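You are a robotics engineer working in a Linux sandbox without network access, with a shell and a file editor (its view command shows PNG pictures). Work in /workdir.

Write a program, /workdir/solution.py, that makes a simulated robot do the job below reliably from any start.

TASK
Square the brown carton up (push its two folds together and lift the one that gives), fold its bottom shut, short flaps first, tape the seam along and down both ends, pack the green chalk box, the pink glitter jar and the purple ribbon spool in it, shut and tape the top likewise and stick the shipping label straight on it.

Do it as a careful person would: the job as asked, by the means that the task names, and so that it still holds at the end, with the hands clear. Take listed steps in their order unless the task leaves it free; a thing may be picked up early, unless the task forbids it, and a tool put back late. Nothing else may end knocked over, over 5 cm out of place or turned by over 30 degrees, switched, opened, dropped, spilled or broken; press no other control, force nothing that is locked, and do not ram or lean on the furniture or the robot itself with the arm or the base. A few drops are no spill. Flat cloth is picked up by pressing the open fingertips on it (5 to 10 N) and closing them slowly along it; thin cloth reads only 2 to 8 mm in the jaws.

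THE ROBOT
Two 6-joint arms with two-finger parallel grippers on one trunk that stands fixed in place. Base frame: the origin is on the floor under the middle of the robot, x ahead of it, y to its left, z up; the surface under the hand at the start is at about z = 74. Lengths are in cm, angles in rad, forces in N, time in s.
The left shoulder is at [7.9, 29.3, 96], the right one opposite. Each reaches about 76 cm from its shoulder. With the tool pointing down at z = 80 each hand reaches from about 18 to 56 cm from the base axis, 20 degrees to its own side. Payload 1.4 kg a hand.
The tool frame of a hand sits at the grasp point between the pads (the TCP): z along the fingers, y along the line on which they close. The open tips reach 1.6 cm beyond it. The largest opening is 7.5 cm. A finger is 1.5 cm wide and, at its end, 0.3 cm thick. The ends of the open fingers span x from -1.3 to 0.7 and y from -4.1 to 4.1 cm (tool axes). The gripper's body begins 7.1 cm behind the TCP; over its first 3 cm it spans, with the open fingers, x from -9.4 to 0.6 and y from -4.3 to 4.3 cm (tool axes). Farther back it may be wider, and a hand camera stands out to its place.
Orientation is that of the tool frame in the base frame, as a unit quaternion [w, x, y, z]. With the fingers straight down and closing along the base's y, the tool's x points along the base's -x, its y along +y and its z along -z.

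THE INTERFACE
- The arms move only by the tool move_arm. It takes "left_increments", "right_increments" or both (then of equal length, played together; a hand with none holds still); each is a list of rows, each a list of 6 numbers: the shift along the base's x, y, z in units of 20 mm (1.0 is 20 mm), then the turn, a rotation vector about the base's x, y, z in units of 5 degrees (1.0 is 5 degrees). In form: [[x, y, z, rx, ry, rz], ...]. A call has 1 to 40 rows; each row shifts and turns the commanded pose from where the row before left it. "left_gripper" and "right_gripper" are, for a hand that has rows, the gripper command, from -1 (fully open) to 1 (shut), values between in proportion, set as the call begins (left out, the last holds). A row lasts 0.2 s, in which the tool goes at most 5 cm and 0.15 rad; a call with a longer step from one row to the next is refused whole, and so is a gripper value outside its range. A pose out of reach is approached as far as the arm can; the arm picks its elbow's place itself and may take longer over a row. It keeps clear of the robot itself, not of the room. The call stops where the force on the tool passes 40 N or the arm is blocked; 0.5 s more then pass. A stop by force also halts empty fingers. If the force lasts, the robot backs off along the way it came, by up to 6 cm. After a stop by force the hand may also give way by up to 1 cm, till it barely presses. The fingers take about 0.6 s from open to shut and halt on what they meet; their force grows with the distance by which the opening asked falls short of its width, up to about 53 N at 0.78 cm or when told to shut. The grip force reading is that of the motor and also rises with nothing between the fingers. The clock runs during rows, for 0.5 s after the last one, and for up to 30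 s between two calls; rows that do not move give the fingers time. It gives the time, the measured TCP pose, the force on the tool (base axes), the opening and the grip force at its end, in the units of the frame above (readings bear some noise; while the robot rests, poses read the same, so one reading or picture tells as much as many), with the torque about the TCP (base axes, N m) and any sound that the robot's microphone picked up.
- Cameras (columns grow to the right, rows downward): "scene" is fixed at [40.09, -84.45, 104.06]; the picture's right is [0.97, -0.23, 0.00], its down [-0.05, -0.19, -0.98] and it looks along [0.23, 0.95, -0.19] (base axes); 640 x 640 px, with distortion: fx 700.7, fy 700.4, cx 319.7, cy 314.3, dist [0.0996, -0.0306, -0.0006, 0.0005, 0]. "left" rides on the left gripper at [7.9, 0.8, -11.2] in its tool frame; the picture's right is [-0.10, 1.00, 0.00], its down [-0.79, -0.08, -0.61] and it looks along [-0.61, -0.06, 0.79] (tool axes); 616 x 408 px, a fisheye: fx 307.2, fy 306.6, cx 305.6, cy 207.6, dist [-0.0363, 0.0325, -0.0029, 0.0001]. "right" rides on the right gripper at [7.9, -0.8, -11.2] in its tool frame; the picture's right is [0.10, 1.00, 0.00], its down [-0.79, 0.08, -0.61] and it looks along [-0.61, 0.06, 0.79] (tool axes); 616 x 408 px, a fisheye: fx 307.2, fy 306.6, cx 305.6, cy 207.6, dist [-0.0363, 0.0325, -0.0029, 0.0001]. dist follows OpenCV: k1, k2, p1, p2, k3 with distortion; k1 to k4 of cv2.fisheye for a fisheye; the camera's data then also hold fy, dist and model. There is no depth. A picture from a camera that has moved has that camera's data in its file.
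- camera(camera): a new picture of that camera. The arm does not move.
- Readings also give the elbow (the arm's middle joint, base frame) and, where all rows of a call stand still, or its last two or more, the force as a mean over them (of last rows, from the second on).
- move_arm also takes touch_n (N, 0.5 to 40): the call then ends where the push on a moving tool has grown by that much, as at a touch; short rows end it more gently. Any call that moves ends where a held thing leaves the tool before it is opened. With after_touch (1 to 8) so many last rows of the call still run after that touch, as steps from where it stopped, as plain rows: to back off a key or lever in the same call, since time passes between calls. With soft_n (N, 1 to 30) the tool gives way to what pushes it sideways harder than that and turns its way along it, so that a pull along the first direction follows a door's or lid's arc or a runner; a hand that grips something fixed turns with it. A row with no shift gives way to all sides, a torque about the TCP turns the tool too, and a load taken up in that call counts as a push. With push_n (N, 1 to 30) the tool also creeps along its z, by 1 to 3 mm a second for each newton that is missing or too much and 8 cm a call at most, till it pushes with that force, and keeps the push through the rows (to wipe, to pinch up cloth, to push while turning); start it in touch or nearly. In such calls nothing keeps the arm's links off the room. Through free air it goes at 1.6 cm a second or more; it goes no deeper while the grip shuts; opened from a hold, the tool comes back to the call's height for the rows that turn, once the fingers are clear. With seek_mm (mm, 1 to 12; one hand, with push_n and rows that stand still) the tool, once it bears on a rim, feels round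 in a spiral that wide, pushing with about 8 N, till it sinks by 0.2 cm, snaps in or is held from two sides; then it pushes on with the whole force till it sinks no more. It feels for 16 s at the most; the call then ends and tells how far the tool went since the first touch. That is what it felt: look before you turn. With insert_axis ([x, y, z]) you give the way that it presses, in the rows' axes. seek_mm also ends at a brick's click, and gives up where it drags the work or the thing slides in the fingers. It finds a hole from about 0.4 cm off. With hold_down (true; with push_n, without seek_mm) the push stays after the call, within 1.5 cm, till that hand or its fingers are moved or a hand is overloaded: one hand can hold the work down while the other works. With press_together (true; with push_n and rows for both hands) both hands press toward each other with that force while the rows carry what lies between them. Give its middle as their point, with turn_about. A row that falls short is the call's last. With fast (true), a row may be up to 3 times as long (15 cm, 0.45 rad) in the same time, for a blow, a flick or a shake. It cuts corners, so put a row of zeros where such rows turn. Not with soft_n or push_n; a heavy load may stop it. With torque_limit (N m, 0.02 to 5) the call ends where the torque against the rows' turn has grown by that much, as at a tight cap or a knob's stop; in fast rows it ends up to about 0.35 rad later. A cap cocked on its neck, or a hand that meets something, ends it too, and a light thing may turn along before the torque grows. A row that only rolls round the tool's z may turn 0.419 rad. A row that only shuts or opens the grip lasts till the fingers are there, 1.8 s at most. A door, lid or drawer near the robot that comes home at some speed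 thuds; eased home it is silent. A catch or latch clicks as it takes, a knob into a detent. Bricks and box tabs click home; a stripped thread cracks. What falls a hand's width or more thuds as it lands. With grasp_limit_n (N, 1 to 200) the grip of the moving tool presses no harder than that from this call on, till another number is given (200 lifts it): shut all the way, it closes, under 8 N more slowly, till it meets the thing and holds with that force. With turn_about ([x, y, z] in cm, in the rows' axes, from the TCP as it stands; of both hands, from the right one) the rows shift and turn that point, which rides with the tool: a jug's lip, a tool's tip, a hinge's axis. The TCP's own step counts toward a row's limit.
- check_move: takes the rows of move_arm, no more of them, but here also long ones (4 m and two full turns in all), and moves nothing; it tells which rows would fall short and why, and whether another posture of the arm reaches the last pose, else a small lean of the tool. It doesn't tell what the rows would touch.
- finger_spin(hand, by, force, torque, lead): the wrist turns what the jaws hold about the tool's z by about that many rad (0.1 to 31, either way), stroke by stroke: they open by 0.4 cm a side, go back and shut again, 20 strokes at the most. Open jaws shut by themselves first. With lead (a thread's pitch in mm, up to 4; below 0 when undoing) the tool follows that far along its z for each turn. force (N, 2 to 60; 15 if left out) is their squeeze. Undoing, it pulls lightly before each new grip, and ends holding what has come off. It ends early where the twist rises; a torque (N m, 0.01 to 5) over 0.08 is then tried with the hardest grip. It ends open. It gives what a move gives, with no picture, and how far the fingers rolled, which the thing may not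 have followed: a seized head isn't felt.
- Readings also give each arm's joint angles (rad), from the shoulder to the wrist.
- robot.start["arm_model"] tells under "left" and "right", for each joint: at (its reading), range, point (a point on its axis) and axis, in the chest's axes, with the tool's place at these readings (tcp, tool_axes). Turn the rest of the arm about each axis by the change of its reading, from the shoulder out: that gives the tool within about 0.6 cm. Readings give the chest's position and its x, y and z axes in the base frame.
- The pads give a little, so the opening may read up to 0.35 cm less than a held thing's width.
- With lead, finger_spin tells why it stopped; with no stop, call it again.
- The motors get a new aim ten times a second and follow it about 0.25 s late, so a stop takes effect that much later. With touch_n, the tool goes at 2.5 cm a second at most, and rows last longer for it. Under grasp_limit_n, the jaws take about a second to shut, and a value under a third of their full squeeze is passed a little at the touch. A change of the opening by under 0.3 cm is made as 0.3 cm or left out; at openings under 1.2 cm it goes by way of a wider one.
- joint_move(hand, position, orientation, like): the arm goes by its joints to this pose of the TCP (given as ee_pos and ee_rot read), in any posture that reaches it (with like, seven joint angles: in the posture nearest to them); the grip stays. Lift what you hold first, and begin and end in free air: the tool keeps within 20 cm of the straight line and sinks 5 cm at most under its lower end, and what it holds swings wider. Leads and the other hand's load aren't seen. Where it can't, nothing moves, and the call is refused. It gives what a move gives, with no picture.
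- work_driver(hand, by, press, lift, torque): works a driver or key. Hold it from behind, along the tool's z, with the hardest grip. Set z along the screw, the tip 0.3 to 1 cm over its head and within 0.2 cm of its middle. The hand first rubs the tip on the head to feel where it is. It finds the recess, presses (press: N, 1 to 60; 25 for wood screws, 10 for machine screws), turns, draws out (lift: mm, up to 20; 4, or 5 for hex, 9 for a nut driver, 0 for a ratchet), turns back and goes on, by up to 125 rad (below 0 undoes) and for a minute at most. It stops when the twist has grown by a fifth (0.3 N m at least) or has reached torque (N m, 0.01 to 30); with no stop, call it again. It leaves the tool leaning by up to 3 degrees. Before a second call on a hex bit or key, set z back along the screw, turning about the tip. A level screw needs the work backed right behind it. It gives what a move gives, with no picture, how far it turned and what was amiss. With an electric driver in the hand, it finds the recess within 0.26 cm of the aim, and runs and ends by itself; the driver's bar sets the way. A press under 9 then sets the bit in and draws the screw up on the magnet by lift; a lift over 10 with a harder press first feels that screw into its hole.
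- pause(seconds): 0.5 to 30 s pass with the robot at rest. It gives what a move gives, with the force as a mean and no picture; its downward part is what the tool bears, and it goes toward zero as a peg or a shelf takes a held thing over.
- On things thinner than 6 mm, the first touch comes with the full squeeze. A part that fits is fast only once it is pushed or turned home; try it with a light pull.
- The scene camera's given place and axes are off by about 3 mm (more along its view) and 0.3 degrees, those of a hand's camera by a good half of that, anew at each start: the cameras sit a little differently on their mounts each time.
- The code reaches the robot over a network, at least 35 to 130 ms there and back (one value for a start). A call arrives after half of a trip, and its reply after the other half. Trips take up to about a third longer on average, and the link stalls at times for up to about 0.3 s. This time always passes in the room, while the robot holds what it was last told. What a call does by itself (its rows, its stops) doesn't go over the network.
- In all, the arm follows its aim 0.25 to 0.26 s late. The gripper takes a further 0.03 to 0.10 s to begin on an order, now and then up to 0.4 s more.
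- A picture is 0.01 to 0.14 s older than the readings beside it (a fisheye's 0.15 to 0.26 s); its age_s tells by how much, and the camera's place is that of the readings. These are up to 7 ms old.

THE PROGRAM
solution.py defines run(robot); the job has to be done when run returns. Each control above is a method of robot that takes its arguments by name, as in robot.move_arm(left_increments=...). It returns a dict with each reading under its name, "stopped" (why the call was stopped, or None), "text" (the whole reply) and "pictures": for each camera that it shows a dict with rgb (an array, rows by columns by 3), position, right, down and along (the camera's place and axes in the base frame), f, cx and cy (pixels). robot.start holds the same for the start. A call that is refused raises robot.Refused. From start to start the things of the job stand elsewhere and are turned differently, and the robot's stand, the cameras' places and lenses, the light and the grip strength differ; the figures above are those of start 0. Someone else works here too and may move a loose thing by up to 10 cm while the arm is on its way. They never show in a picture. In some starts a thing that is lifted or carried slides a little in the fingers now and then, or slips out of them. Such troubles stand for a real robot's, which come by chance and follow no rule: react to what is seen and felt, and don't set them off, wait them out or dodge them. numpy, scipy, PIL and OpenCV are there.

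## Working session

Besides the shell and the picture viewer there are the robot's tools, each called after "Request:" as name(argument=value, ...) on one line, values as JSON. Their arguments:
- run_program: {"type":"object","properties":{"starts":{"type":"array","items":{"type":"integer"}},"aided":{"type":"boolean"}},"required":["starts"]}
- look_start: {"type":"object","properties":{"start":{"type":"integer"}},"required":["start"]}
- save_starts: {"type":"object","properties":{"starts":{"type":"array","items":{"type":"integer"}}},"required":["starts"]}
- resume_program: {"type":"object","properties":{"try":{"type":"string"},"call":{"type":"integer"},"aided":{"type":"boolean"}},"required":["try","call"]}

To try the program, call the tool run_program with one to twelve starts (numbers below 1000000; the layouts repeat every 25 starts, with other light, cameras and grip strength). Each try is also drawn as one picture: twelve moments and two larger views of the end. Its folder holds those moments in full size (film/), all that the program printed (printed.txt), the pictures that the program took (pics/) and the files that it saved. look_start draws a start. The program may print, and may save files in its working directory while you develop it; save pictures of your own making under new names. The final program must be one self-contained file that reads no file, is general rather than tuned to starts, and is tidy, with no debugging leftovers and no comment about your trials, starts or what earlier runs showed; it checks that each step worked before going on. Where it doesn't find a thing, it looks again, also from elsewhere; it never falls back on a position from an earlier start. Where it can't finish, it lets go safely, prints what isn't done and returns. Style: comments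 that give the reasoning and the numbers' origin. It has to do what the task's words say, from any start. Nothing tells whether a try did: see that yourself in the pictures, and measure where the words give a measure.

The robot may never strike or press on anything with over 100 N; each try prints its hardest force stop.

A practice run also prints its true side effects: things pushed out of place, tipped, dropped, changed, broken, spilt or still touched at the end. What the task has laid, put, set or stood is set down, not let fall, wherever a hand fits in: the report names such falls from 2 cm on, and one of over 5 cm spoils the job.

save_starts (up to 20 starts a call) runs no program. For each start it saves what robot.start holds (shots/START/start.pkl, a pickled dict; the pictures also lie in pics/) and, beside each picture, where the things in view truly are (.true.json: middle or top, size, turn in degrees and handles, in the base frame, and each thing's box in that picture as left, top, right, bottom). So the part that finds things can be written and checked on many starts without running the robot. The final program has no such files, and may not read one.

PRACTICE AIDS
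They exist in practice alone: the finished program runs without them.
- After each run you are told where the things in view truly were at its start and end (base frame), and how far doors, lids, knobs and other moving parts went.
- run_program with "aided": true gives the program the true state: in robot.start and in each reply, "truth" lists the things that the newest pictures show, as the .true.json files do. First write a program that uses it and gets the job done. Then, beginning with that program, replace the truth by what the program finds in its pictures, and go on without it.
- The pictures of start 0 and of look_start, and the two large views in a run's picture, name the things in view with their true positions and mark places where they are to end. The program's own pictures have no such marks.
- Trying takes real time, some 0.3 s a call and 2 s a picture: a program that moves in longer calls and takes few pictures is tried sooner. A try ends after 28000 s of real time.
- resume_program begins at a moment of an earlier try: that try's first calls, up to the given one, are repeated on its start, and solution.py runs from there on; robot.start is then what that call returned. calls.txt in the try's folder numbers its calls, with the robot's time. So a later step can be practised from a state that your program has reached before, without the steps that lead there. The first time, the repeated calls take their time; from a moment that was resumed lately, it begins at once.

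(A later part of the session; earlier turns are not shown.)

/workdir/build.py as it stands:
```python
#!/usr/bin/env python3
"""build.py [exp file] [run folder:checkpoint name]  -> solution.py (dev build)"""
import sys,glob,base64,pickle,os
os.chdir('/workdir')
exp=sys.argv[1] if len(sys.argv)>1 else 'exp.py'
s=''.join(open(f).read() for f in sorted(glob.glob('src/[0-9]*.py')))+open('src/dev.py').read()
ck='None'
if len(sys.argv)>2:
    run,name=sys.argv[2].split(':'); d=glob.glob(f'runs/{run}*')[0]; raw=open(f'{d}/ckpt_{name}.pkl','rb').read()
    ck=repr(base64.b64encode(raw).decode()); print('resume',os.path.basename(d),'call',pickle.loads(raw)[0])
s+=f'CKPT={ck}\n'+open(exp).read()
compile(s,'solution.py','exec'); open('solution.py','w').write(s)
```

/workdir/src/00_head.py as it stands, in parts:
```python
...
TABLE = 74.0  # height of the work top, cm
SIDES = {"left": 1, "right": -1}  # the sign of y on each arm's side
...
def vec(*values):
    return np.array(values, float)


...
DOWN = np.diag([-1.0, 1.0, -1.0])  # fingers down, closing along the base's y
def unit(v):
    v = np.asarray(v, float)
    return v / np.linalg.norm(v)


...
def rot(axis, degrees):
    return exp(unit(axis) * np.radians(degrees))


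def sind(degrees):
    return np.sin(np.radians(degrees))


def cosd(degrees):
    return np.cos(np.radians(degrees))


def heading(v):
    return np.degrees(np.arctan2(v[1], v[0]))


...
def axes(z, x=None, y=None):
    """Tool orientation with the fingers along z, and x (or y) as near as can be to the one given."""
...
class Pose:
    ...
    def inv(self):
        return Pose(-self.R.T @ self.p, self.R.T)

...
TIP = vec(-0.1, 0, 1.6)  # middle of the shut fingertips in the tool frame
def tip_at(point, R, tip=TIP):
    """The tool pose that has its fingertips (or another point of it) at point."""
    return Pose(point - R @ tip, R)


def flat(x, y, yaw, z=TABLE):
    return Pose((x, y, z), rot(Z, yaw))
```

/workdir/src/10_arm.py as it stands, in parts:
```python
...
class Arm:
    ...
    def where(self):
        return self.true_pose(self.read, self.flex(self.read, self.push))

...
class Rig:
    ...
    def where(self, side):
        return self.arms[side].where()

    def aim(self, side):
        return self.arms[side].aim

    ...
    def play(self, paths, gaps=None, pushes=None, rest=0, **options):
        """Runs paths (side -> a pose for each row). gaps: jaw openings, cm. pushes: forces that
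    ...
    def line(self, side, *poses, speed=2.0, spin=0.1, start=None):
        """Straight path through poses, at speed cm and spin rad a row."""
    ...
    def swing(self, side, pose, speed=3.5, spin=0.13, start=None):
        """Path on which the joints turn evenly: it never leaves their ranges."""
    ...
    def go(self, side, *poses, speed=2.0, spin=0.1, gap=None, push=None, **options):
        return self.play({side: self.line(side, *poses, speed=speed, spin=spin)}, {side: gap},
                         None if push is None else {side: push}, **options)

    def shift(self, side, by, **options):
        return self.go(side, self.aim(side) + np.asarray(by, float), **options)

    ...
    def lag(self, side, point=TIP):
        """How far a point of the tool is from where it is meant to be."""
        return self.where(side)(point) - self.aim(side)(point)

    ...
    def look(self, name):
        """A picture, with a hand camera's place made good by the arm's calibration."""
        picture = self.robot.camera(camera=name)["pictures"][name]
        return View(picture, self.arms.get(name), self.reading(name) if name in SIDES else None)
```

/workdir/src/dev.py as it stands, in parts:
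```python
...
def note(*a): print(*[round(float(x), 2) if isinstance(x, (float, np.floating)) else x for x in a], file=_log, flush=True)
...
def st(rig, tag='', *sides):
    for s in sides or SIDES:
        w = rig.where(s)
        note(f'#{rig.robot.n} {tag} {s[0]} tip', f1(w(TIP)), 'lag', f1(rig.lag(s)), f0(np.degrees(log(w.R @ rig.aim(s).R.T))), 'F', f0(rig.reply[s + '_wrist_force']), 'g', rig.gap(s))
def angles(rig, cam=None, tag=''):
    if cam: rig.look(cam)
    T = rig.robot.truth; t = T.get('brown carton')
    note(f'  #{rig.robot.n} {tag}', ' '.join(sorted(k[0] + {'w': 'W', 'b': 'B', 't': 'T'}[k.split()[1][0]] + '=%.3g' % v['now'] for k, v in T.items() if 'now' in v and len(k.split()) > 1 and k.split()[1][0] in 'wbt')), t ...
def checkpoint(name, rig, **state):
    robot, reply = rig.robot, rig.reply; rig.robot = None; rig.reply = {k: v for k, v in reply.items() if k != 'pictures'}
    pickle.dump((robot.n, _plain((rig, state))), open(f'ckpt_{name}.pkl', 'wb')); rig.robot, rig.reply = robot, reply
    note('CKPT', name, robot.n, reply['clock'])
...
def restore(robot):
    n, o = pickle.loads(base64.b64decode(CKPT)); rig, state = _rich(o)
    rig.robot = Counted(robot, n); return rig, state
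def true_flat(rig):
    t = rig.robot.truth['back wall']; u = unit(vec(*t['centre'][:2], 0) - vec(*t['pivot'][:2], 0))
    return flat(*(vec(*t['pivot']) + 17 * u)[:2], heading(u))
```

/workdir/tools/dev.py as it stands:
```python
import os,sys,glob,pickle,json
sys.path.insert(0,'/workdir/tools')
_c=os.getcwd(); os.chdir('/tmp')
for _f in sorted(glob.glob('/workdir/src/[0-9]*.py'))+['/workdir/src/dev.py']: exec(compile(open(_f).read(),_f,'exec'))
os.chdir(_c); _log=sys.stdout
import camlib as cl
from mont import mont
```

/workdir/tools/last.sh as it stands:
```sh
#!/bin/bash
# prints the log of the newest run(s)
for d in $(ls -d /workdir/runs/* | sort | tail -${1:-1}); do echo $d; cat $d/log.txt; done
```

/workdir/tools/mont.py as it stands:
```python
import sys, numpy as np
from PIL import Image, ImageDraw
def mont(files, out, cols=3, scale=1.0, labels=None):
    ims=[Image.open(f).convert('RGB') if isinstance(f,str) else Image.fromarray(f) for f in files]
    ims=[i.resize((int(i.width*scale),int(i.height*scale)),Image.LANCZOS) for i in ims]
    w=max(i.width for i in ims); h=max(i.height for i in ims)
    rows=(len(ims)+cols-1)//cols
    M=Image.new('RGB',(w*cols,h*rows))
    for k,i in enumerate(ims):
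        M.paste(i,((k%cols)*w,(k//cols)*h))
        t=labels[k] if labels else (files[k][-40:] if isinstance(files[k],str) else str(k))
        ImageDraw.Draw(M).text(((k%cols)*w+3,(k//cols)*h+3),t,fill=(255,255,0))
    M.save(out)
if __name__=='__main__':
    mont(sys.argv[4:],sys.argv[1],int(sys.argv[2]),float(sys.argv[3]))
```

```bash
cd /workdir && tools/last.sh; ls runs/015_start8/pics/*.png
```

```text
/workdir/runs/015_start8
left (array([0.43, 0.99, 1.55, 0.07, 1.04, 0.96]), 1.0)
right (array([-0.58,  1.04,  1.36,  0.81,  0.75, -0.13]), np.float64(0.7134231278494412))
#41 table l tip 48.1 -3.5 73.8 lag 0.1 -0.1 0.4 (0 0 0) F (-4 4 6) g 0.0
#41 table r tip 48.5 -41.9 76.0 lag 1.0 -0.4 2.6 (0 -3 0) F (-6 2 11) g 0.45
#42 touch l tip 48.8 -6.2 73.8 lag 0.8 0.8 0.4 (0 0 1) F (-3 5 4) g 0.0
#42 touch r tip 47.5 -37.6 75.6 lag -0.1 0.3 0.0 (1 0 0) F (6 -4 -4) g 0.51
#45 F8 l tip 47.2 -9.1 75.2 lag -0.8 -2.9 1.8 (-5 -2 -4) F (1 0 -1) g 0.0
#45 F8 r tip 46.4 -34.0 76.6 lag -1.1 3.6 1.0 (7 3 2) F (2 -2 -1) g 0.51
  #46  bB=0 bT=0 bW=178 fB=0 fT=0 lB=0 lT=0 lW=2 rB=0 rW=2 ([46.4, -17.9, 74.2], -89.0, 0)
#47 F16 l tip 45.5 -12.6 77.9 lag -2.6 -6.4 4.6 (-11 -3 -9) F (0 0 -1) g 0.0
#47 F16 r tip 45.2 -30.7 78.2 lag -2.3 7.0 2.6 (15 7 2) F (3 -2 -1) g 0.51
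  #47  bB=0 bT=0 bW=178 fB=0 fT=0 lB=0 lT=0 lW=2 rB=0 rW=2 ([46.4, -17.9, 74.2], -89.0, 0)
#48 F24 l tip 43.9 -15.6 81.0 lag -4.1 -9.5 7.6 (-17 -5 -14) F (1 0 -1) g 0.0
#48 F24 r tip 44.0 -27.6 79.3 lag -3.6 10.0 3.7 (22 12 3) F (-2 2 2) g 0.51
  #48  bB=0 bT=0 bW=178 fB=0 fT=0 lB=0 lT=0 lW=2 rB=0 rW=2 ([46.4, -17.9, 74.2], -89.0, 0)
#49 F30 l tip 42.4 -17.6 83.4 lag -5.6 -11.5 10.1 (-22 -7 -19) F (1 0 -2) g 0.0
#49 F30 r tip 43.3 -25.6 80.4 lag -4.2 12.0 4.8 (27 15 3) F (0 -1 -1) g 0.51
  #49  bB=0 bT=0 bW=178 fB=0 fT=0 lB=0 lT=0 lW=2 rB=0 rW=2 ([46.4, -17.9, 74.2], -89.0, 0)
#50 lift l tip 42.4 -17.6 83.4 lag -5.6 -11.5 10.1 (-22 -7 -19) F (0 0 -1) g 0.0
#50 lift r tip 43.3 -25.4 83.0 lag -4.3 12.0 4.9 (28 16 3) F (4 -4 -3) g 0.51
  #50  bB=0 bT=0 bW=178 fB=0 fT=0 lB=0 lT=0 lW=2 rB=0 rW=2 ([46.4, -17.9, 74.2], -89.0, 0)
  #54  bB=0 bT=0 bW=178 fB=0 fT=0 lB=0 lT=0 lW=2 ([46.4, -17.9, 74.2], -89.0, 0)
#56 table l tip 48.1 -3.5 73.8 lag 0.1 -0.1 0.4 (0 0 0) F (-5 2 4) g 0.0
#56 table r tip 47.5 -41.8 75.1 lag 0.0 -0.4 1.7 (1 0 -1) F (-1 -2 8) g 0.99
#57 touch l tip 48.7 -5.9 73.8 lag 0.7 1.0 0.4 (0 1 1) F (-4 7 5) g 0.0
#57 touch r tip 47.9 -38.5 75.2 lag 0.4 -0.6 0.5 (1 -2 -1) F (2 -4 0) g 1.0
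#60 F8 l tip 47.0 -8.6 75.0 lag -1.0 -2.7 1.6 (-5 -1 -4) F (1 -1 -2) g 0.0
#60 F8 r tip 46.7 -35.3 75.9 lag -0.8 3.3 1.2 (7 3 2) F (0 0 1) g 1.01
  #61  bB=0 bT=0 bW=178 fB=0 fT=-0 lB=0 lT=0 lW=2 rB=0.1 rW=2 ([45.6, -18.4, 75.4], -86.0, 4)
#62 F16 l tip 45.4 -11.6 76.9 lag -2.6 -5.7 3.6 (-10 -2 -8) F (0 2 -3) g 0.0
#62 F16 r tip 45.4 -31.8 77.2 lag -2.1 6.7 2.5 (15 7 2) F (3 -3 0) g 1.0
  #62  bB=0 bT=0 bW=178 fB=0 fT=-0 lB=0 lT=0 lW=2 rB=0.1 rW=2 ([44.2, -21.8, 76.9], -82.0, 8)
#63 F24 l tip 44.2 -13.8 78.9 lag -3.8 -7.9 5.5 (-14 -3 -12) F (-4 6 -2) g 0.0
#63 F24 r tip 44.5 -29.0 79.2 lag -3.0 9.5 4.5 (23 11 2) F (1 -3 2) g 0.99
  #63  bB=0 bT=0 bW=178 fB=0 fT=-0 lB=0 lT=0 lW=2 rB=0.1 rW=2 ([43.3, -24.1, 78.4], -80.0, 11)
#64 F30 l tip 42.6 -15.0 80.0 lag -5.4 -9.0 6.6 (-17 -2 -15) F (1 8 -4) g 0.0
#64 F30 r tip 44.4 -28.0 80.4 lag -3.2 10.5 5.7 (28 12 1) F (-1 -5 6) g 0.97
  #64  bB=0 bT=0 bW=178 fB=0 fT=-0 lB=0 lT=0 lW=2 rB=0.1 rW=2 ([42.2, -25.3, 79.2], -77.0, 13)
#65 lift l tip 41.9 -16.7 81.3 lag -6.2 -10.8 8.0 (-20 -4 -18) F (1 1 -4) g 0.0
#65 lift r tip 43.7 -26.3 82.2 lag -3.9 12.0 5.0 (28 15 2) F (2 -2 -3) g 1.01
  #65  bB=0 bT=0 bW=178 fB=0 fT=-0 lB=0 lT=0 lW=2 rB=0.1 rW=2 ([41.7, -27.0, 80.2], -74.0, 16)
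  #69  bB=0.2 bT=0.1 bW=178 fB=0.1 fT=0.1 lB=0.3 lT=0.2 lW=2 ([42.4, -28.7, 74.2], -73.0, 0)
#71 table l tip 48.2 -3.6 73.8 lag 0.1 -0.1 0.4 (0 0 0) F (-6 3 5) g 0.0
#71 table r tip 47.6 -41.6 75.2 lag 0.1 -0.2 1.8 (2 0 -1) F (-3 -1 7) g 0.35
#72 touch l tip 48.1 -7.0 73.8 lag 0.1 -0.0 0.4 (0 0 0) F (-6 4 4) g 0.0
#72 touch r tip 47.9 -38.2 75.3 lag 0.3 -0.2 0.5 (1 -1 0) F (3 -4 0) g 0.36
#75 F8 l tip 47.1 -10.4 75.9 lag -0.9 -3.5 2.5 (-6 -2 -4) F (-2 2 0) g 0.0
#75 F8 r tip 46.7 -34.7 76.1 lag -0.9 3.5 1.3 (7 2 2) F (2 -2 0) g 0.36
  #76  bB=0.2 bT=0.1 bW=178 fB=0.1 fT=0.1 lB=0.3 lT=0.2 lW=2 ([42.5, -24.5, 74.2], -72.0, 0)
#77 F16 l tip 45.7 -13.8 78.4 lag -2.3 -6.8 5.0 (-12 -4 -9) F (3 -1 -3) g 0.0
#77 F16 r tip 45.1 -31.2 77.0 lag -2.4 7.0 2.2 (15 7 3) F (-2 1 1) g 0.36
  #77  bB=0.2 bT=0.1 bW=178 fB=0.1 fT=0.1 lB=0.3 lT=0.2 lW=2 ([42.5, -24.5, 74.2], -72.0, 0)
#78 F24 l tip 43.8 -16.8 81.4 lag -4.2 -9.8 8.0 (-18 -6 -14) F (1 0 -3) g 0.0
#78 F24 r tip 44.0 -28.1 78.5 lag -3.5 10.0 3.7 (22 12 3) F (0 0 0) g 0.36
  #78  bB=0.2 bT=0.1 bW=178 fB=0.1 fT=0.1 lB=0.3 lT=0.2 lW=2 ([42.5, -24.5, 74.2], -72.0, 0)
#79 F30 l tip 42.3 -18.7 83.8 lag -5.7 -11.8 10.4 (-22 -7 -19) F (1 0 -2) g 0.0
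#79 F30 r tip 43.4 -26.1 79.7 lag -4.2 12.0 4.9 (27 15 3) F (0 0 1) g 0.36
  #79  bB=0.2 bT=0.1 bW=178 fB=0.1 fT=0.1 lB=0.3 lT=0.2 lW=2 ([42.5, -24.5, 74.2], -72.0, 0)
#80 lift l tip 42.3 -18.8 83.8 lag -5.7 -11.8 10.4 (-22 -7 -19) F (2 -1 -2) g 0.0
#80 lift r tip 43.5 -26.0 82.1 lag -4.0 12.0 4.8 (27 15 3) F (2 -3 -2) g 0.36
  #80  bB=0.2 bT=0.1 bW=178 fB=0.1 fT=0.1 lB=0.3 lT=0.2 lW=2 ([42.5, -24.5, 74.2], -72.0, 0)
  #84  bB=0.2 bT=0.1 bW=178 fB=0.1 fT=0.1 lB=0.3 lT=0.2 lW=2 ([43.5, -27.5, 74.2], -71.0, 0)
runs/015_start8/pics/056_right.png
runs/015_start8/pics/057_left.png
runs/015_start8/pics/059_scene.png
runs/015_start8/pics/065_right.png
runs/015_start8/pics/066_left.png
runs/015_start8/pics/074_right.png
runs/015_start8/pics/075_left.png
runs/015_start8/pics/077_scene.png
runs/015_start8/pics/083_right.png
runs/015_start8/pics/084_left.png
runs/015_start8/pics/091_right.png
runs/015_start8/pics/092_left.png
runs/015_start8/pics/095_scene.png
runs/015_start8/pics/101_right.png
runs/015_start8/pics/102_left.png
```

```bash
cd /workdir
cat > exp.py <<'EOF'
def run(robot):
    rig,S=restore(robot); C=S['carton']; u=C.R[:,0]; v=C.R[:,1]
    R=rot(Y,-15)@DOWN; a=C((0,3,0))
    rig.play({'right':rig.swing('right',tip_at(a+Z*8,R))},{'right':7.5})
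    rig.go('right',tip_at(a+Z*0.6,R),speed=1); st(rig,'on','right')
    rig.play({'right':[rig.aim('right')]*3},None,{'right':-4*Z}); st(rig,'press','right'); angles(rig,'scene')
    rig.shift('right',(-4,10,0),speed=1); st(rig,'dragged','right')
    rig.shift('right',(0,0,8),push=(0,0,0)); angles(rig,'scene')
    rig.play({'right':rig.swing('right',tip_at(vec(40,-25,92),rot(Y,-10)@DOWN))},rest=2)
    angles(rig,'scene'); T=true_flat(rig); note(T.p,heading(T.R[:,0]))
    C=flat(*(T.p[:2]+(0.77,-0.45)),heading(T.R[:,0])-0.84)
    checkpoint('moved',rig,carton=C)
    u=C.R[:,0]; v=C.R[:,1]
    t=45
    R={'left':rot(Z,10)@axes(-u*cosd(t)-Z*sind(t),x=v),'right':rot(Z,-10)@axes(u*cosd(t)-Z*sind(t),x=v)}
    def P(s,x,z): return tip_at(C((x,0,z)),R[s])
    rig.play({'left':rig.swing('left',P('left',19,6)),'right':rig.swing('right',P('right',-19,6))},{'left':0,'right':0.6})
    def both(xl,zl,xr,zr,F=0,speed=0.5,rest=0,g=None):
        rig.play({'left':rig.line('left',P('left',xl,zl),speed=speed),'right':rig.line('right',P('right',xr,zr),speed=speed)},{'right':g},{'left':-u*F-0.1*F*Z,'right':u*F-0.1*F*Z},rest=rest)
    for g in (0.7,1.0):
        both(19.5,2,-19.5,2,speed=1,g=g,rest=3); both(19,-0.6,-19,-0.4,speed=0.4); st(rig,'table')
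        z0={s:rig.where(s)(TIP)[2]-TABLE for s in SIDES}; zl,zr=z0['left']-0.5,z0['right']-0.5
        both(15,zl,-15,zr,speed=0.3); st(rig,'touch'); rig.look('right'); rig.look('left')
        x={s:C.inv()(rig.where(s)(TIP))[0] for s in SIDES}; note(x)
        if x['left']-x['right']<32.5: continue
        both(x['left'],zl,x['right'],zr,F=8,speed=0.3); st(rig,'F8');  angles(rig,'scene')
        for F in (16,24,30):
            rig.play({s:[rig.aim(s)]*5 for s in SIDES},None,{'left':-u*F-0.1*F*Z,'right':u*F-0.1*F*Z}); st(rig,'F%d'%F); angles(rig)
            if np.linalg.norm(rig.lag('left')-rig.lag('right'))>7: return
        both(x['left'],zl,x['right']+0.2,zr+2.5,F=30,speed=0.4); st(rig,'lift'); angles(rig); rig.look('right'); rig.look('left')
        if rig.robot.truth['left wall']['now']>5: return
        both(x['left'],zl,x['right'],zr,F=30,speed=0.4)
        rig.play({s:[rig.aim(s)]*5 for s in SIDES},None,{'left':-u*0,'right':u*0}); angles(rig)
EOF
./build.py exp.py 013:cal
```

```text
resume 013_start8 call 38
```

Request:
resume_program(try="013_start8", call=38, aided=true)

```text
start 8: the program ran to its end; ended at 100 s after 23 calls; force stops 0; side effects: prize carton is still touched; prize carton right is still touched; prize carton back is still touched; picture: runs/016_start8/film.png
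truly, at the start (base frame, cm): brown carton middle [47.0, -15.0, 74.2], turned -90.0 degrees; green chalk box middle [43.2, 24.5, 75.2], turned 86.0 degrees; brown carton inside top [42.5, -15.0, 81.3], turned -90.0 degrees; pink glitter jar middle [36.2, 15.4, 75.8], turned -156.0 degrees; purple ribbon spool middle [64.9, 1.5, 75.4], turned -24.0 degrees; shipping label middle [58.8, 12.5, 81.5], turned -90.0 degrees; brown carton left bottom flap middle [38.8, -12.0, 74.8], turned to 0.0 degrees (shut 90.0, open 0.0); brown carton front bottom flap middle [38.4, -15.0, 74.2], turned to 0.0 degrees (shut 90.0, open 0.0); brown carton left wall middle [47.0, -12.0, 74.8], turned to 2.0 degrees (shut 90.0, open 0.0); brown carton back bottom flap middle [38.4, -29.0, 75.1], turned to 0.0 degrees (shut 90.0, open 0.0); brown carton back wall middle [47.0, -29.0, 75.1], turned to 178.0 degrees (shut 90.0, open 0.0); brown carton left top flap middle [55.2, -12.0, 74.8], turned to 0.0 degrees (shut 90.0, open 0.0); label feeder middle [62.1, 12.5, 77.7], turned -90.0 degrees; brown carton front top flap middle [55.6, -15.0, 74.2], turned to 0.0 degrees (shut 90.0, open 0.0); brown carton back top flap middle [55.6, -29.0, 75.1], turned to 0.0 degrees (shut 90.0, open 0.0)
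truly, at the end (base frame, cm): brown carton middle [44.4, -6.1, 74.2], turned -94.0 degrees; green chalk box middle [43.2, 24.5, 75.2], turned 86.0 degrees; brown carton inside top [39.9, -5.8, 81.4], turned -94.0 degrees; pink glitter jar middle [36.2, 15.4, 75.8], turned -156.0 degrees; purple ribbon spool middle [64.9, 1.5, 75.4], turned -24.0 degrees; shipping label middle [59.0, 12.5, 81.5], turned -89.0 degrees; brown carton left wall middle [44.6, -3.0, 75.5], turned to 7.4 degrees (shut 90.0, open 0.0); brown carton right wall middle [43.2, -23.1, 75.0], turned to 7.4 degrees (shut 90.0, open 0.0); brown carton back wall middle [43.4, -20.0, 76.4], turned to 172.6 degrees (shut 90.0, open 0.0); brown carton left bottom flap middle [36.4, -2.5, 75.5], turned to 0.0 degrees (shut 90.0, open 0.0); brown carton left top flap middle [52.8, -3.6, 75.5], turned to 0.0 degrees (shut 90.0, open 0.0); brown carton right bottom flap middle [35.0, -22.4, 75.0], turned to 0.0 degrees (shut 90.0, open 0.0); brown carton back bottom flap middle [34.8, -19.4, 76.4], turned to 0.0 degrees (shut 90.0, open 0.0); brown carton front bottom flap middle [35.8, -5.5, 74.2], turned to 0.1 degrees (shut 90.0, open 0.0); brown carton front top flap middle [53.0, -6.7, 74.2], turned to 0.0 degrees (shut 90.0, open 0.0); brown carton back top flap middle [52.0, -20.6, 76.4], turned to 0.0 degrees (shut 90.0, open 0.0)
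truly, parts that move: brown carton left bottom flap turns from 90 (shut) to 0 (open) degrees: 0 at the start, 0 to 0 on the way, 0 at the end; brown carton front bottom flap turns from 90 (shut) to 0 (open) degrees: 0 at the start, 0 to 0.1 on the way, 0.1 at the end; brown carton left wall turns from 90 (shut) to 0 (open) degrees: 2 at the start, 2 to 7.4 on the way, 7.4 at the end; brown carton back bottom flap turns from 90 (shut) to 0 (open) degrees: 0 at the start, 0 to 0 on the way, 0 at the end; brown carton back wall turns from 90 (shut) to 0 (open) degrees: 178 at the start, 172.6 to 178 on the way, 172.6 at the end; brown carton left top flap turns from 90 (shut) to 0 (open) degrees: 0 at the start, 0 to 0 on the way, 0 at the end; brown carton front top flap turns from 90 (shut) to 0 (open) degrees: 0 at the start, 0 to 0 on the way, 0 at the end; brown carton back top flap turns from 90 (shut) to 0 (open) degrees: 0 at the start, 0 to 0 on the way, 0 at the end
```

```bash
cd /workdir && tools/last.sh; ls runs/016_start8/pics/*.png
```

```text
/workdir/runs/016_start8
#40 on r tip 44.6 -22.4 75.3 lag -0.2 0.0 0.7 (0 0 0) F (-1 -1 6) g 7.49
#41 press r tip 44.7 -22.3 75.4 lag -0.1 0.1 0.8 (0 0 0) F (-2 -1 11) g 7.49
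  #42  bB=0 bT=0 bW=178 fB=0.1 fT=-0 lB=0 lT=0 lW=2 rB=0 rW=2 None
#43 dragged r tip 42.2 -13.0 75.5 lag 1.4 -0.6 0.9 (-1 -3 -1) F (-3 -7 10) g 7.47
  #45  bB=0 bT=0 bW=178 fB=0.1 fT=-0 lB=0 lT=0 lW=2 rB=0 rW=2 None
  #47  bB=0 bT=0 bW=178 fB=0.1 fT=-0 lB=0 lT=0 lW=2 rB=0 rW=2 None
[ 44.05 -13.12  74.  ] 87.14
CKPT moved 47 78.2
#50 table l tip 46.1 5.4 73.8 lag 0.0 0.0 0.4 (0 0 0) F (-6 4 5) g 0.0
#50 table r tip 43.6 -32.7 74.3 lag -0.0 -0.1 0.7 (0 0 0) F (-1 -2 6) g 0.61
#51 touch l tip 46.5 3.7 73.8 lag 0.7 2.3 0.5 (1 1 2) F (-8 9 6) g 0.0
#51 touch r tip 44.4 -30.6 74.3 lag 0.5 -2.0 0.5 (-1 -1 -2) F (0 -10 5) g 0.52
{'left': np.float64(17.33789657369811), 'right': np.float64(-17.010937377011032)}
#54 F8 l tip 46.3 3.8 73.7 lag 0.4 0.1 0.4 (0 -1 0) F (2 7 -1) g 0.0
#54 F8 r tip 44.3 -30.6 74.3 lag 0.6 -0.1 0.5 (0 -1 0) F (-2 -6 4) g 0.55
  #55  bB=0 bT=0 bW=178 fB=0.1 fT=-0 lB=0 lT=0 lW=2 rB=0 rW=2 ([44.5, -6.0, 74.2], -93.0, 0)
#56 F16 l tip 46.4 4.1 73.7 lag 0.4 0.4 0.4 (0 -1 0) F (4 18 2) g 0.0
#56 F16 r tip 44.4 -30.9 74.4 lag 0.7 -0.4 0.6 (0 -1 0) F (2 -19 5) g 0.49
  #56  bB=0 bT=0 bW=178 fB=0.1 fT=-0 lB=0 lT=0 lW=2 rB=0 rW=2 ([44.5, -6.1, 74.2], -93.0, 0)
#57 F24 l tip 46.4 4.3 73.7 lag 0.4 0.5 0.4 (0 -1 0) F (2 28 3) g 0.0
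#57 F24 r tip 44.4 -31.1 74.4 lag 0.7 -0.5 0.6 (0 -1 -1) F (-2 -23 7) g 0.47
  #57  bB=0 bT=0 bW=178 fB=0.1 fT=0 lB=0 lT=0 lW=2 rB=0 rW=2 ([44.5, -6.1, 74.2], -93.0, 0)
#58 F30 l tip 46.4 4.4 73.7 lag 0.5 0.7 0.4 (0 -1 0) F (2 35 2) g 0.0
#58 F30 r tip 44.3 -31.1 74.3 lag 0.6 -0.5 0.5 (0 -1 0) F (-1 -32 7) g 0.44
  #58  bB=0 bT=0 bW=178 fB=0.1 fT=0 lB=0 lT=0 lW=2 rB=0 rW=2 ([44.5, -6.1, 74.2], -93.0, 0)
#59 lift l tip 46.5 4.4 73.7 lag 0.5 0.6 0.4 (0 -1 0) F (0 33 3) g 0.0
#59 lift r tip 44.0 -31.0 75.7 lag 0.3 -0.7 -0.6 (-1 -1 0) F (-2 -32 1) g 0.42
  #59  bB=0 bT=0 bW=173 fB=0.1 fT=0 lB=0 lT=0 lW=7.4 rB=0 rW=7.4 ([44.4, -6.1, 74.2], -94.0, 0)
runs/016_start8/pics/054_scene.png
runs/016_start8/pics/057_scene.png
runs/016_start8/pics/059_scene.png
runs/016_start8/pics/066_right.png
runs/016_start8/pics/067_left.png
runs/016_start8/pics/069_scene.png
runs/016_start8/pics/075_right.png
runs/016_start8/pics/076_left.png
```

```bash
cd /workdir
cat > exp.py <<'EOF'
def run(robot):
    rig,S=restore(robot); C=S['carton']; u=C.R[:,0]; v=C.R[:,1]
    t=45
    R={'left':rot(Z,10)@axes(-u*cosd(t)-Z*sind(t),x=v),'right':rot(Z,-10)@axes(u*cosd(t)-Z*sind(t),x=v)}
    def P(s,x,z): return tip_at(C((x,0,z)),R[s])
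    rig.play({'left':rig.swing('left',P('left',19,6)),'right':rig.swing('right',P('right',-19,6))},{'left':0,'right':0.7})
    def both(xl,zl,xr,zr,F=0,speed=0.5,rest=0,g=None):
        rig.play({'left':rig.line('left',P('left',xl,zl),speed=speed),'right':rig.line('right',P('right',xr,zr),speed=speed)},{'right':g},{'left':-u*F-0.1*F*Z,'right':u*F-0.1*F*Z},rest=rest)
    both(19.5,2,-19.5,2,speed=1,rest=1); both(19,-0.6,-19,-0.4,speed=0.4)
    z0={s:rig.where(s)(TIP)[2]-TABLE for s in SIDES}; zl,zr=z0['left']-0.5,z0['right']-0.5
    both(15,zl,-15,zr,speed=0.3); st(rig,'touch')
    x={s:C.inv()(rig.where(s)(TIP))[0] for s in SIDES}
    rig.look('scene')
    for F in (4,8,12,16,20,25,30):
        both(x['left'],zl,x['right'],zr,F=F,speed=0.3,rest=2)
        both(x['left'],zl,x['right']+0.2,zr+2.5,F=F,speed=0.4); st(rig,'lift%d'%F,'right'); angles(rig)
        if rig.robot.truth['left wall']['now']>4: break
    def arc(th): return P('right',x['right']+14*(1-cosd(th)),z0['right']+14*sind(th)-0.5-min(1,th/60))
    def to(a,b,F):
        d=unit(u*(20+14*cosd(b))-Z*14*sind(b))
        rig.play({'left':[rig.aim('left')],'right':[arc(k) for k in np.linspace(a,b,int(abs(b-a)/4)+2)[1:]]},None,{'left':-u*F*d@u*u*1-Z*1 if 0 else -u*F*(d@u)-Z,'right':d*F}); st(rig,'arc%d'%b); angles(rig)
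    to(10,20,8); to(20,40,4); to(40,60,3); to(60,90,2); rig.look('scene'); rig.look('left'); rig.look('right')
    checkpoint('sq',rig,carton=C,x=x,z0=z0)
    a=90
    for top in (90,110,130):
        if top>90: to(a,top,2)
        to(top,top-20,0); to(top-20,top-45,0); a=top-45
        rig.robot.pause(seconds=3); angles(rig,'scene')
EOF
./build.py exp.py 016:moved
```

```text
resume 016_start8 call 47
```

Request:
resume_program(try="016_start8", call=47, aided=true)

```text
start 8: the program ran to its end; ended at 140 s after 32 calls; force stops 1, the hardest at 40 N; side effects: prize carton right is still touched; prize carton back is still touched; picture: runs/017_start8/film.png
truly, at the start (base frame, cm): brown carton middle [47.0, -15.0, 74.2], turned -90.0 degrees; green chalk box middle [43.2, 24.5, 75.2], turned 86.0 degrees; brown carton inside top [42.5, -15.0, 81.3], turned -90.0 degrees; pink glitter jar middle [36.2, 15.4, 75.8], turned -156.0 degrees; purple ribbon spool middle [64.9, 1.5, 75.4], turned -24.0 degrees; shipping label middle [58.8, 12.5, 81.5], turned -90.0 degrees; brown carton left bottom flap middle [38.8, -12.0, 74.8], turned to 0.0 degrees (shut 90.0, open 0.0); brown carton front bottom flap middle [38.4, -15.0, 74.2], turned to 0.0 degrees (shut 90.0, open 0.0); brown carton left wall middle [47.0, -12.0, 74.8], turned to 2.0 degrees (shut 90.0, open 0.0); brown carton back bottom flap middle [38.4, -29.0, 75.1], turned to 0.0 degrees (shut 90.0, open 0.0); brown carton back wall middle [47.0, -29.0, 75.1], turned to 178.0 degrees (shut 90.0, open 0.0); brown carton left top flap middle [55.2, -12.0, 74.8], turned to 0.0 degrees (shut 90.0, open 0.0); label feeder middle [62.1, 12.5, 77.7], turned -90.0 degrees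; brown carton front top flap middle [55.6, -15.0, 74.2], turned to 0.0 degrees (shut 90.0, open 0.0); brown carton back top flap middle [55.6, -29.0, 75.1], turned to 0.0 degrees (shut 90.0, open 0.0)
truly, at the end (base frame, cm): brown carton middle [44.2, -7.8, 74.2], turned -93.0 degrees; green chalk box middle [43.2, 24.5, 75.2], turned 86.0 degrees; pink glitter jar middle [36.2, 15.4, 75.8], turned -156.0 degrees; purple ribbon spool middle [64.9, 1.5, 75.4], turned -24.0 degrees; shipping label middle [58.8, 12.5, 81.5], turned -90.0 degrees; brown carton left wall middle [44.8, 2.9, 81.3], turned to 94.4 degrees (shut 90.0, open 0.0); brown carton right wall middle [43.7, -17.5, 81.4], turned to 94.4 degrees (shut 90.0, open 0.0); brown carton left bottom flap middle [36.6, 3.3, 81.3], turned to 0.0 degrees (shut 90.0, open 0.0); brown carton left top flap middle [53.0, 2.4, 81.3], turned to 0.0 degrees (shut 90.0, open 0.0); brown carton right bottom flap middle [35.5, -17.0, 81.3], turned to 0.0 degrees (shut 90.0, open 0.0); brown carton right top flap middle [51.9, -17.9, 81.3], turned to -0.0 degrees (shut 90.0, open 0.0); brown carton back wall middle [44.3, -6.8, 88.5], turned to 85.6 degrees (shut 90.0, open 0.0); brown carton back bottom flap middle [35.7, -6.3, 88.5], turned to 0.0 degrees (shut 90.0, open 0.0); brown carton back top flap middle [52.9, -7.2, 88.5], turned to 0.0 degrees (shut 90.0, open 0.0); brown carton front bottom flap middle [35.6, -7.4, 74.2], turned to 0.3 degrees (shut 90.0, open 0.0); brown carton front top flap middle [52.8, -8.3, 74.2], turned to 0.0 degrees (shut 90.0, open 0.0)
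truly, parts that move: brown carton left bottom flap turns from 90 (shut) to 0 (open) degrees: 0 at the start, 0 to 0 on the way, 0 at the end; brown carton front bottom flap turns from 90 (shut) to 0 (open) degrees: 0 at the start, 0 to 0.3 on the way, 0.3 at the end; brown carton left wall turns from 90 (shut) to 0 (open) degrees: 2 at the start, 2 to 135 on the way, 94.4 at the end; brown carton back bottom flap turns from 90 (shut) to 0 (open) degrees: 0 at the start, 0 to 0 on the way, 0 at the end; brown carton back wall turns from 90 (shut) to 0 (open) degrees: 178 at the start, 45 to 178 on the way, 85.6 at the end; brown carton left top flap turns from 90 (shut) to 0 (open) degrees: 0 at the start, 0 to 0 on the way, 0 at the end; brown carton front top flap turns from 90 (shut) to 0 (open) degrees: 0 at the start, 0 to 0 on the way, 0 at the end; brown carton back top flap turns from 90 (shut) to 0 (open) degrees: 0 at the start, 0 to 0 on the way, 0 at the end
```

```bash
cd /workdir && tools/last.sh; ls runs/017_start8/pics/*.png
```

```text
/workdir/runs/017_start8
  STOP 51 stopped in row 11 (left hand): the force on the tool passed its limit at 40 N (the readings are from after the stop); the commanded pose is 
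#51 touch l tip 46.3 3.8 74.3 lag 0.0 0.0 0.0 (0 0 0) F (2 -1 -1) g 0.0
#51 touch r tip 44.2 -30.9 74.4 lag 0.0 0.0 0.0 (0 0 0) F (-1 1 0) g 0.72
#54 lift4 r tip 43.7 -30.6 76.1 lag -0.1 0.0 -0.2 (0 0 0) F (1 -7 -2) g 0.68
  #54  bB=0 bT=0 bW=178 fB=0.1 fT=0 lB=0 lT=0 lW=2 rB=0 rW=2 None
#56 lift8 r tip 43.6 -30.7 75.9 lag -0.1 -0.0 -0.5 (0 -1 0) F (2 -10 -4) g 0.65
  #56  bB=0 bT=0 bW=178 fB=0.1 fT=0 lB=0 lT=0 lW=2.1 rB=0 rW=2.1 None
#58 lift12 r tip 43.6 -30.7 76.0 lag -0.2 -0.0 -0.3 (0 0 1) F (1 -14 -1) g 0.62
  #58  bB=0 bT=0 bW=172 fB=0.1 fT=0 lB=0 lT=0 lW=8.3 rB=0 rW=8.3 None
#59 arc20 l tip 45.9 3.8 73.8 lag -0.0 -0.1 0.5 (-1 0 0) F (-3 9 5) g 0.0
#59 arc20 r tip 43.6 -30.5 77.7 lag -0.2 -0.4 -0.6 (-1 0 0) F (2 -11 -1) g 0.65
  #59  bB=0 bT=0 bW=171 fB=0.1 fT=0 lB=0 lT=0 lW=8.9 rB=0 rW=8.9 None
#60 arc40 l tip 45.9 3.8 73.9 lag -0.0 -0.0 0.6 (-1 0 0) F (0 5 6) g 0.0
#60 arc40 r tip 44.1 -29.7 81.2 lag 0.1 -2.1 -0.9 (-4 -1 0) F (4 -12 0) g 0.65
  #60  bB=0 bT=0 bW=171 fB=0.1 fT=0 lB=0 lT=0 lW=8.9 rB=0 rW=8.9 None
#61 arc60 l tip 46.0 4.0 73.9 lag 0.0 0.1 0.5 (-1 0 0) F (-2 3 6) g 0.0
#61 arc60 r tip 44.9 -25.3 84.8 lag 0.7 -1.4 -0.2 (-3 -2 -1) F (3 -7 3) g 0.69
  #61  bB=0 bT=0 bW=128 fB=0.1 fT=0 lB=0 lT=0 lW=51.5 rB=0 rW=51.5 None
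#62 arc90 l tip 46.0 4.0 73.9 lag 0.0 0.1 0.5 (-1 0 0) F (0 2 6) g 0.0
#62 arc90 r tip 45.3 -16.6 87.9 lag 0.7 0.3 1.1 (1 -2 0) F (5 -2 4) g 0.73
  #62  bB=0 bT=0 bW=88.2 fB=0.1 fT=0 lB=0 lT=0 lW=91.8 rB=0 rW=91.8 None
CKPT sq 65 109.3
#66 arc70 l tip 46.0 3.9 73.9 lag 0.1 0.1 0.6 (-1 0 0) F (1 2 4) g 0.0
#66 arc70 r tip 44.9 -21.8 86.8 lag 0.6 -0.1 0.8 (1 -2 0) F (-2 0 2) g 0.72
  #66  bB=0 bT=0 bW=111 fB=0.3 fT=0 lB=0 lT=0 lW=69.1 rB=0 rT=-0 rW=69.1 ([44.5, -5.9, 74.3], -92.0, 1)
#67 arc45 l tip 46.0 4.0 73.9 lag 0.1 0.1 0.5 (-1 0 0) F (-3 2 6) g 0.0
#67 arc45 r tip 44.4 -26.8 83.3 lag 0.4 -0.1 0.3 (1 -1 0) F (-1 0 1) g 0.72
  #67  bB=0 bT=0 bW=137 fB=0.3 fT=0 lB=0 lT=0 lW=43 rB=0 rT=-0 rW=43 ([44.5, -5.8, 74.2], -93.0, 0)
  #69  bB=0 bW=137 fB=0.3 fT=0 lB=0 lT=0 lW=42.9 rB=0 rT=-0 rW=42.9 ([44.5, -5.9, 74.2], -93.0, 0)
#70 arc110 l tip 46.1 4.2 73.9 lag 0.1 0.3 0.5 (-1 0 0) F (-3 4 7) g 0.0
#70 arc110 r tip 45.1 -11.4 87.0 lag 0.2 0.7 1.0 (2 -1 1) F (0 0 5) g 0.73
  #70  bB=0 bW=66.2 fB=0.3 fT=0 lB=0 lT=0 lW=114 rB=0 rT=-0 rW=114 ([44.5, -6.0, 74.4], -93.0, 1)
#71 arc90 l tip 46.0 4.0 73.9 lag 0.1 0.1 0.6 (-1 0 0) F (1 1 6) g 0.0
#71 arc90 r tip 44.9 -16.5 87.8 lag 0.3 0.4 1.0 (2 -1 0) F (-3 0 2) g 0.73
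  #71  bB=0 bW=88.3 fB=0.3 fT=0 lB=0 lT=0 lW=91.7 rB=0 rT=-0 rW=91.7 ([44.5, -6.0, 74.3], -93.0, 1)
#72 arc65 l tip 46.0 4.0 73.9 lag 0.1 0.1 0.6 (-1 0 0) F (0 0 7) g 0.0
#72 arc65 r tip 44.6 -22.7 86.4 lag 0.3 0.1 0.9 (2 -1 0) F (-3 1 3) g 0.72
  #72  bB=0 bW=116 fB=0.3 fT=0 lB=0 lT=0 lW=64.1 rB=0 rT=-0 rW=64.1 ([44.5, -6.0, 74.2], -93.0, 0)
  #74  bB=0 bT=0 bW=116 fB=0.3 fT=0 lB=0 lT=0 lW=64 rB=0 rT=-0 rW=64 ([44.5, -6.0, 74.2], -93.0, 0)
#75 arc130 l tip 46.1 4.2 73.9 lag 0.2 0.3 0.6 (-1 0 0) F (0 5 2) g 0.0
#75 arc130 r tip 45.5 -9.6 84.9 lag 0.3 -1.7 1.4 (1 0 -2) F (-4 -13 12) g 0.73
  #75  bB=0 bW=45 fB=0.3 fT=0 lB=0 lT=0 lW=135 rB=0 rT=-0 rW=135 ([44.3, -8.0, 75.0], -93.0, 5)
#76 arc110 l tip 46.0 3.9 73.9 lag 0.0 0.1 0.6 (-1 0 0) F (2 1 5) g 0.0
#76 arc110 r tip 45.1 -11.8 86.3 lag 0.2 0.3 0.3 (1 0 0) F (0 1 -1) g 0.72
  #76  bB=0 bT=0 bW=60.9 fB=0.3 lB=0 lT=0 lW=119 rB=0 rT=-0 rW=119 ([44.2, -7.8, 74.2], -93.0, 0)
#77 arc85 l tip 46.0 3.9 73.9 lag 0.0 0.1 0.6 (-1 0 0) F (0 1 5) g 0.0
#77 arc85 r tip 44.8 -17.5 87.9 lag 0.3 0.6 1.1 (3 -1 1) F (-5 1 1) g 0.72
  #77  bB=0 bT=0 bW=85.5 fB=0.3 lB=0 lT=0 lW=94.5 rB=0 rT=-0 rW=94.5 ([44.2, -7.8, 74.2], -93.0, 0)
  #79  bB=0 bT=0 bW=85.6 fB=0.3 lB=0 lT=0 lW=94.4 rB=0 rT=-0 rW=94.4 ([44.2, -7.8, 74.2], -93.0, 0)
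runs/017_start8/pics/061_scene.png
runs/017_start8/pics/067_scene.png
runs/017_start8/pics/081_scene.png
runs/017_start8/pics/082_left.png
runs/017_start8/pics/083_right.png
runs/017_start8/pics/088_scene.png
runs/017_start8/pics/094_scene.png
runs/017_start8/pics/100_scene.png
```

```bash
cd /workdir
python3 tools/mont.py view/a.png 3 0.8 runs/017_start8/pics/081_scene.png runs/017_start8/pics/082_left.png runs/017_start8/pics/083_right.png
```

```text
(no output)
```

View /workdir/view/a.png

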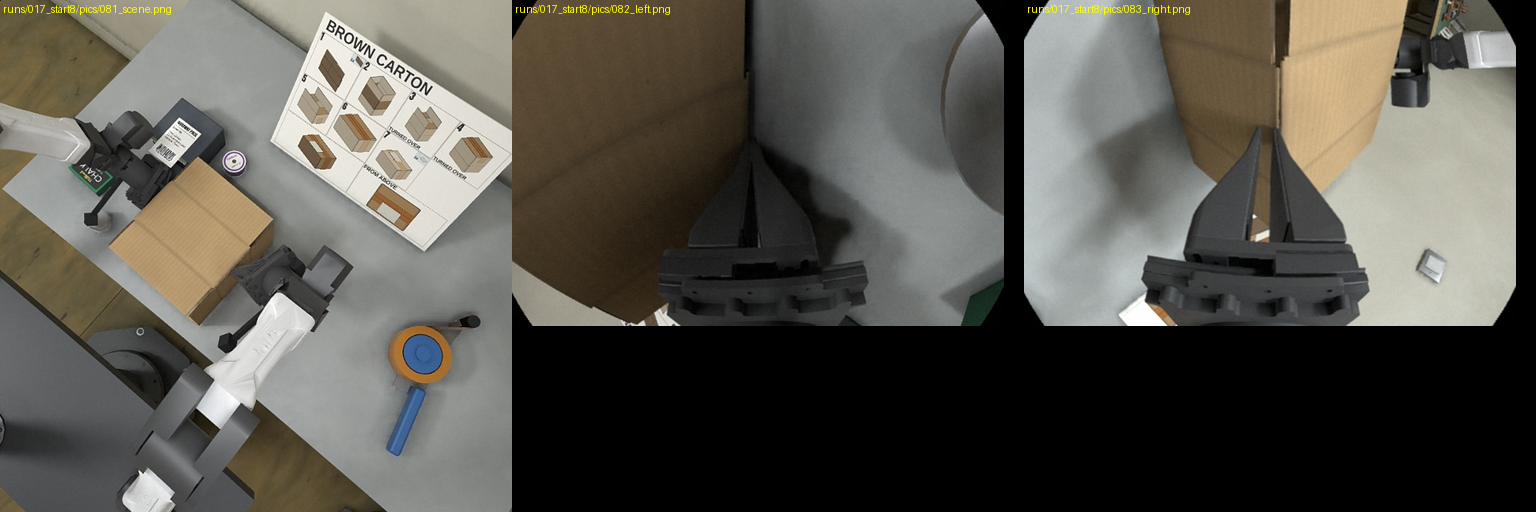

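```bash
cd /workdir && cat > exp.py <<'EOF'
def run(robot):
    rig,S=restore(robot); C=S['carton']; u=C.R[:,0]; v=C.R[:,1]; x=S['x']; z0=S['z0']
    t=45
    R={'left':rot(Z,10)@axes(-u*cosd(t)-Z*sind(t),x=v),'right':rot(Z,-10)@axes(u*cosd(t)-Z*sind(t),x=v)}
    def P(s,x,z): return tip_at(C((x,0,z)),R[s])
    def arc(th): return P('right',x['right']+14*(1-cosd(th)),z0['right']+14*sind(th)-0.5-min(1,th/60))
    def to(a,b,F):
        d=unit(u*(20+14*cosd(b))-Z*14*sind(b))
        rig.play({'right':[arc(k) for k in np.linspace(a,b,int(abs(b-a)/4)+2)[1:]]},None,{'right':d*F}); st(rig,'arc%d'%b,'right'); angles(rig)
    rig.look('scene')
    to(90,45,0); to(45,35,0); to(35,25,0); to(25,15,0)
    rig.robot.pause(seconds=10); angles(rig)
    to(15,60,4); to(60,105,3)
    rig.go('left',rig.aim('left')+(6*u+2*Z),rig.aim('left')+(18*u+12*Z),push=(0,0,0))
    to(105,125,2); to(125,145,2); rig.look('scene')
    to(145,100,0); to(100,85,0); to(85,70,0)
    rig.robot.pause(seconds=10); angles(rig)
    to(70,165,2); to(165,120,0); to(120,100,0); to(100,80,0); to(80,60,0)
    rig.robot.pause(seconds=20); angles(rig,'scene')
EOF
./build.py exp.py 017:sq
```

```text
resume 017_start8 call 65
```

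Request:
resume_program(try="017_start8", call=65, aided=true)

```text
start 8: the program ran to its end; ended at 190 s after 23 calls; force stops 1, the hardest at 40 N; side effects: none; picture: runs/018_start8/film.png
truly, at the start (base frame, cm): brown carton middle [47.0, -15.0, 74.2], turned -90.0 degrees; green chalk box middle [43.2, 24.5, 75.2], turned 86.0 degrees; brown carton inside top [42.5, -15.0, 81.3], turned -90.0 degrees; pink glitter jar middle [36.2, 15.4, 75.8], turned -156.0 degrees; purple ribbon spool middle [64.9, 1.5, 75.4], turned -24.0 degrees; shipping label middle [58.8, 12.5, 81.5], turned -90.0 degrees; brown carton left bottom flap middle [38.8, -12.0, 74.8], turned to 0.0 degrees (shut 90.0, open 0.0); brown carton front bottom flap middle [38.4, -15.0, 74.2], turned to 0.0 degrees (shut 90.0, open 0.0); brown carton left wall middle [47.0, -12.0, 74.8], turned to 2.0 degrees (shut 90.0, open 0.0); brown carton back bottom flap middle [38.4, -29.0, 75.1], turned to 0.0 degrees (shut 90.0, open 0.0); brown carton back wall middle [47.0, -29.0, 75.1], turned to 178.0 degrees (shut 90.0, open 0.0); brown carton left top flap middle [55.2, -12.0, 74.8], turned to 0.0 degrees (shut 90.0, open 0.0); label feeder middle [62.1, 12.5, 77.7], turned -90.0 degrees; brown carton front top flap middle [55.6, -15.0, 74.2], turned to 0.0 degrees (shut 90.0, open 0.0); brown carton back top flap middle [55.6, -29.0, 75.1], turned to 0.0 degrees (shut 90.0, open 0.0)
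truly, at the end (base frame, cm): brown carton middle [40.1, 7.7, 74.2], turned -107.0 degrees; green chalk box middle [43.2, 24.5, 75.2], turned 86.0 degrees; brown carton inside top [35.8, 8.9, 81.3], turned -107.0 degrees; pink glitter jar middle [38.0, 20.9, 75.8], turned -159.0 degrees; purple ribbon spool middle [64.9, 1.5, 75.4], turned -24.0 degrees; shipping label middle [58.8, 12.5, 81.5], turned -90.0 degrees; brown carton left wall middle [41.0, 10.8, 76.2], turned to 13.5 degrees (shut 90.0, open 0.0); brown carton right top flap middle [43.2, -10.8, 75.8], turned to -0.1 degrees (shut 90.0, open 0.0); brown carton left top flap middle [48.9, 8.4, 76.2], turned to 0.2 degrees (shut 90.0, open 0.0); brown carton back top flap middle [44.5, -7.8, 77.8], turned to 0.8 degrees (shut 90.0, open 0.0); brown carton left bottom flap middle [33.1, 13.1, 76.2], turned to 0.2 degrees (shut 90.0, open 0.0); brown carton right wall middle [35.3, -8.5, 75.8], turned to 13.5 degrees (shut 90.0, open 0.0); label feeder middle [62.1, 12.5, 77.7], turned -90.0 degrees; brown carton back wall middle [36.2, -5.4, 77.8], turned to 166.5 degrees (shut 90.0, open 0.0); brown carton front top flap middle [48.4, 5.2, 74.2], turned to 0.4 degrees (shut 90.0, open 0.0); brown carton front bottom flap middle [31.8, 10.1, 74.2], turned to 0.4 degrees (shut 90.0, open 0.0)
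truly, parts that move: brown carton left bottom flap turns from 90 (shut) to 0 (open) degrees: 0 at the start, 0 to 0.5 on the way, 0.2 at the end; brown carton front bottom flap turns from 90 (shut) to 0 (open) degrees: 0 at the start, 0 to 0.5 on the way, 0.4 at the end; brown carton left wall turns from 90 (shut) to 0 (open) degrees: 2 at the start, 2 to 91.8 on the way, 13.5 at the end; brown carton back bottom flap turns from 90 (shut) to 0 (open) degrees: 0 at the start, 0 to 0 on the way, 0 at the end; brown carton back wall turns from 90 (shut) to 0 (open) degrees: 178 at the start, 88.2 to 178 on the way, 166.5 at the end; brown carton left top flap turns from 90 (shut) to 0 (open) degrees: 0 at the start, 0 to 1.4 on the way, 0.2 at the end; brown carton front top flap turns from 90 (shut) to 0 (open) degrees: 0 at the start, -1 to 0.4 on the way, 0.4 at the end; brown carton back top flap turns from 90 (shut) to 0 (open) degrees: 0 at the start, -1.4 to 0.8 on the way, 0.8 at the end
```

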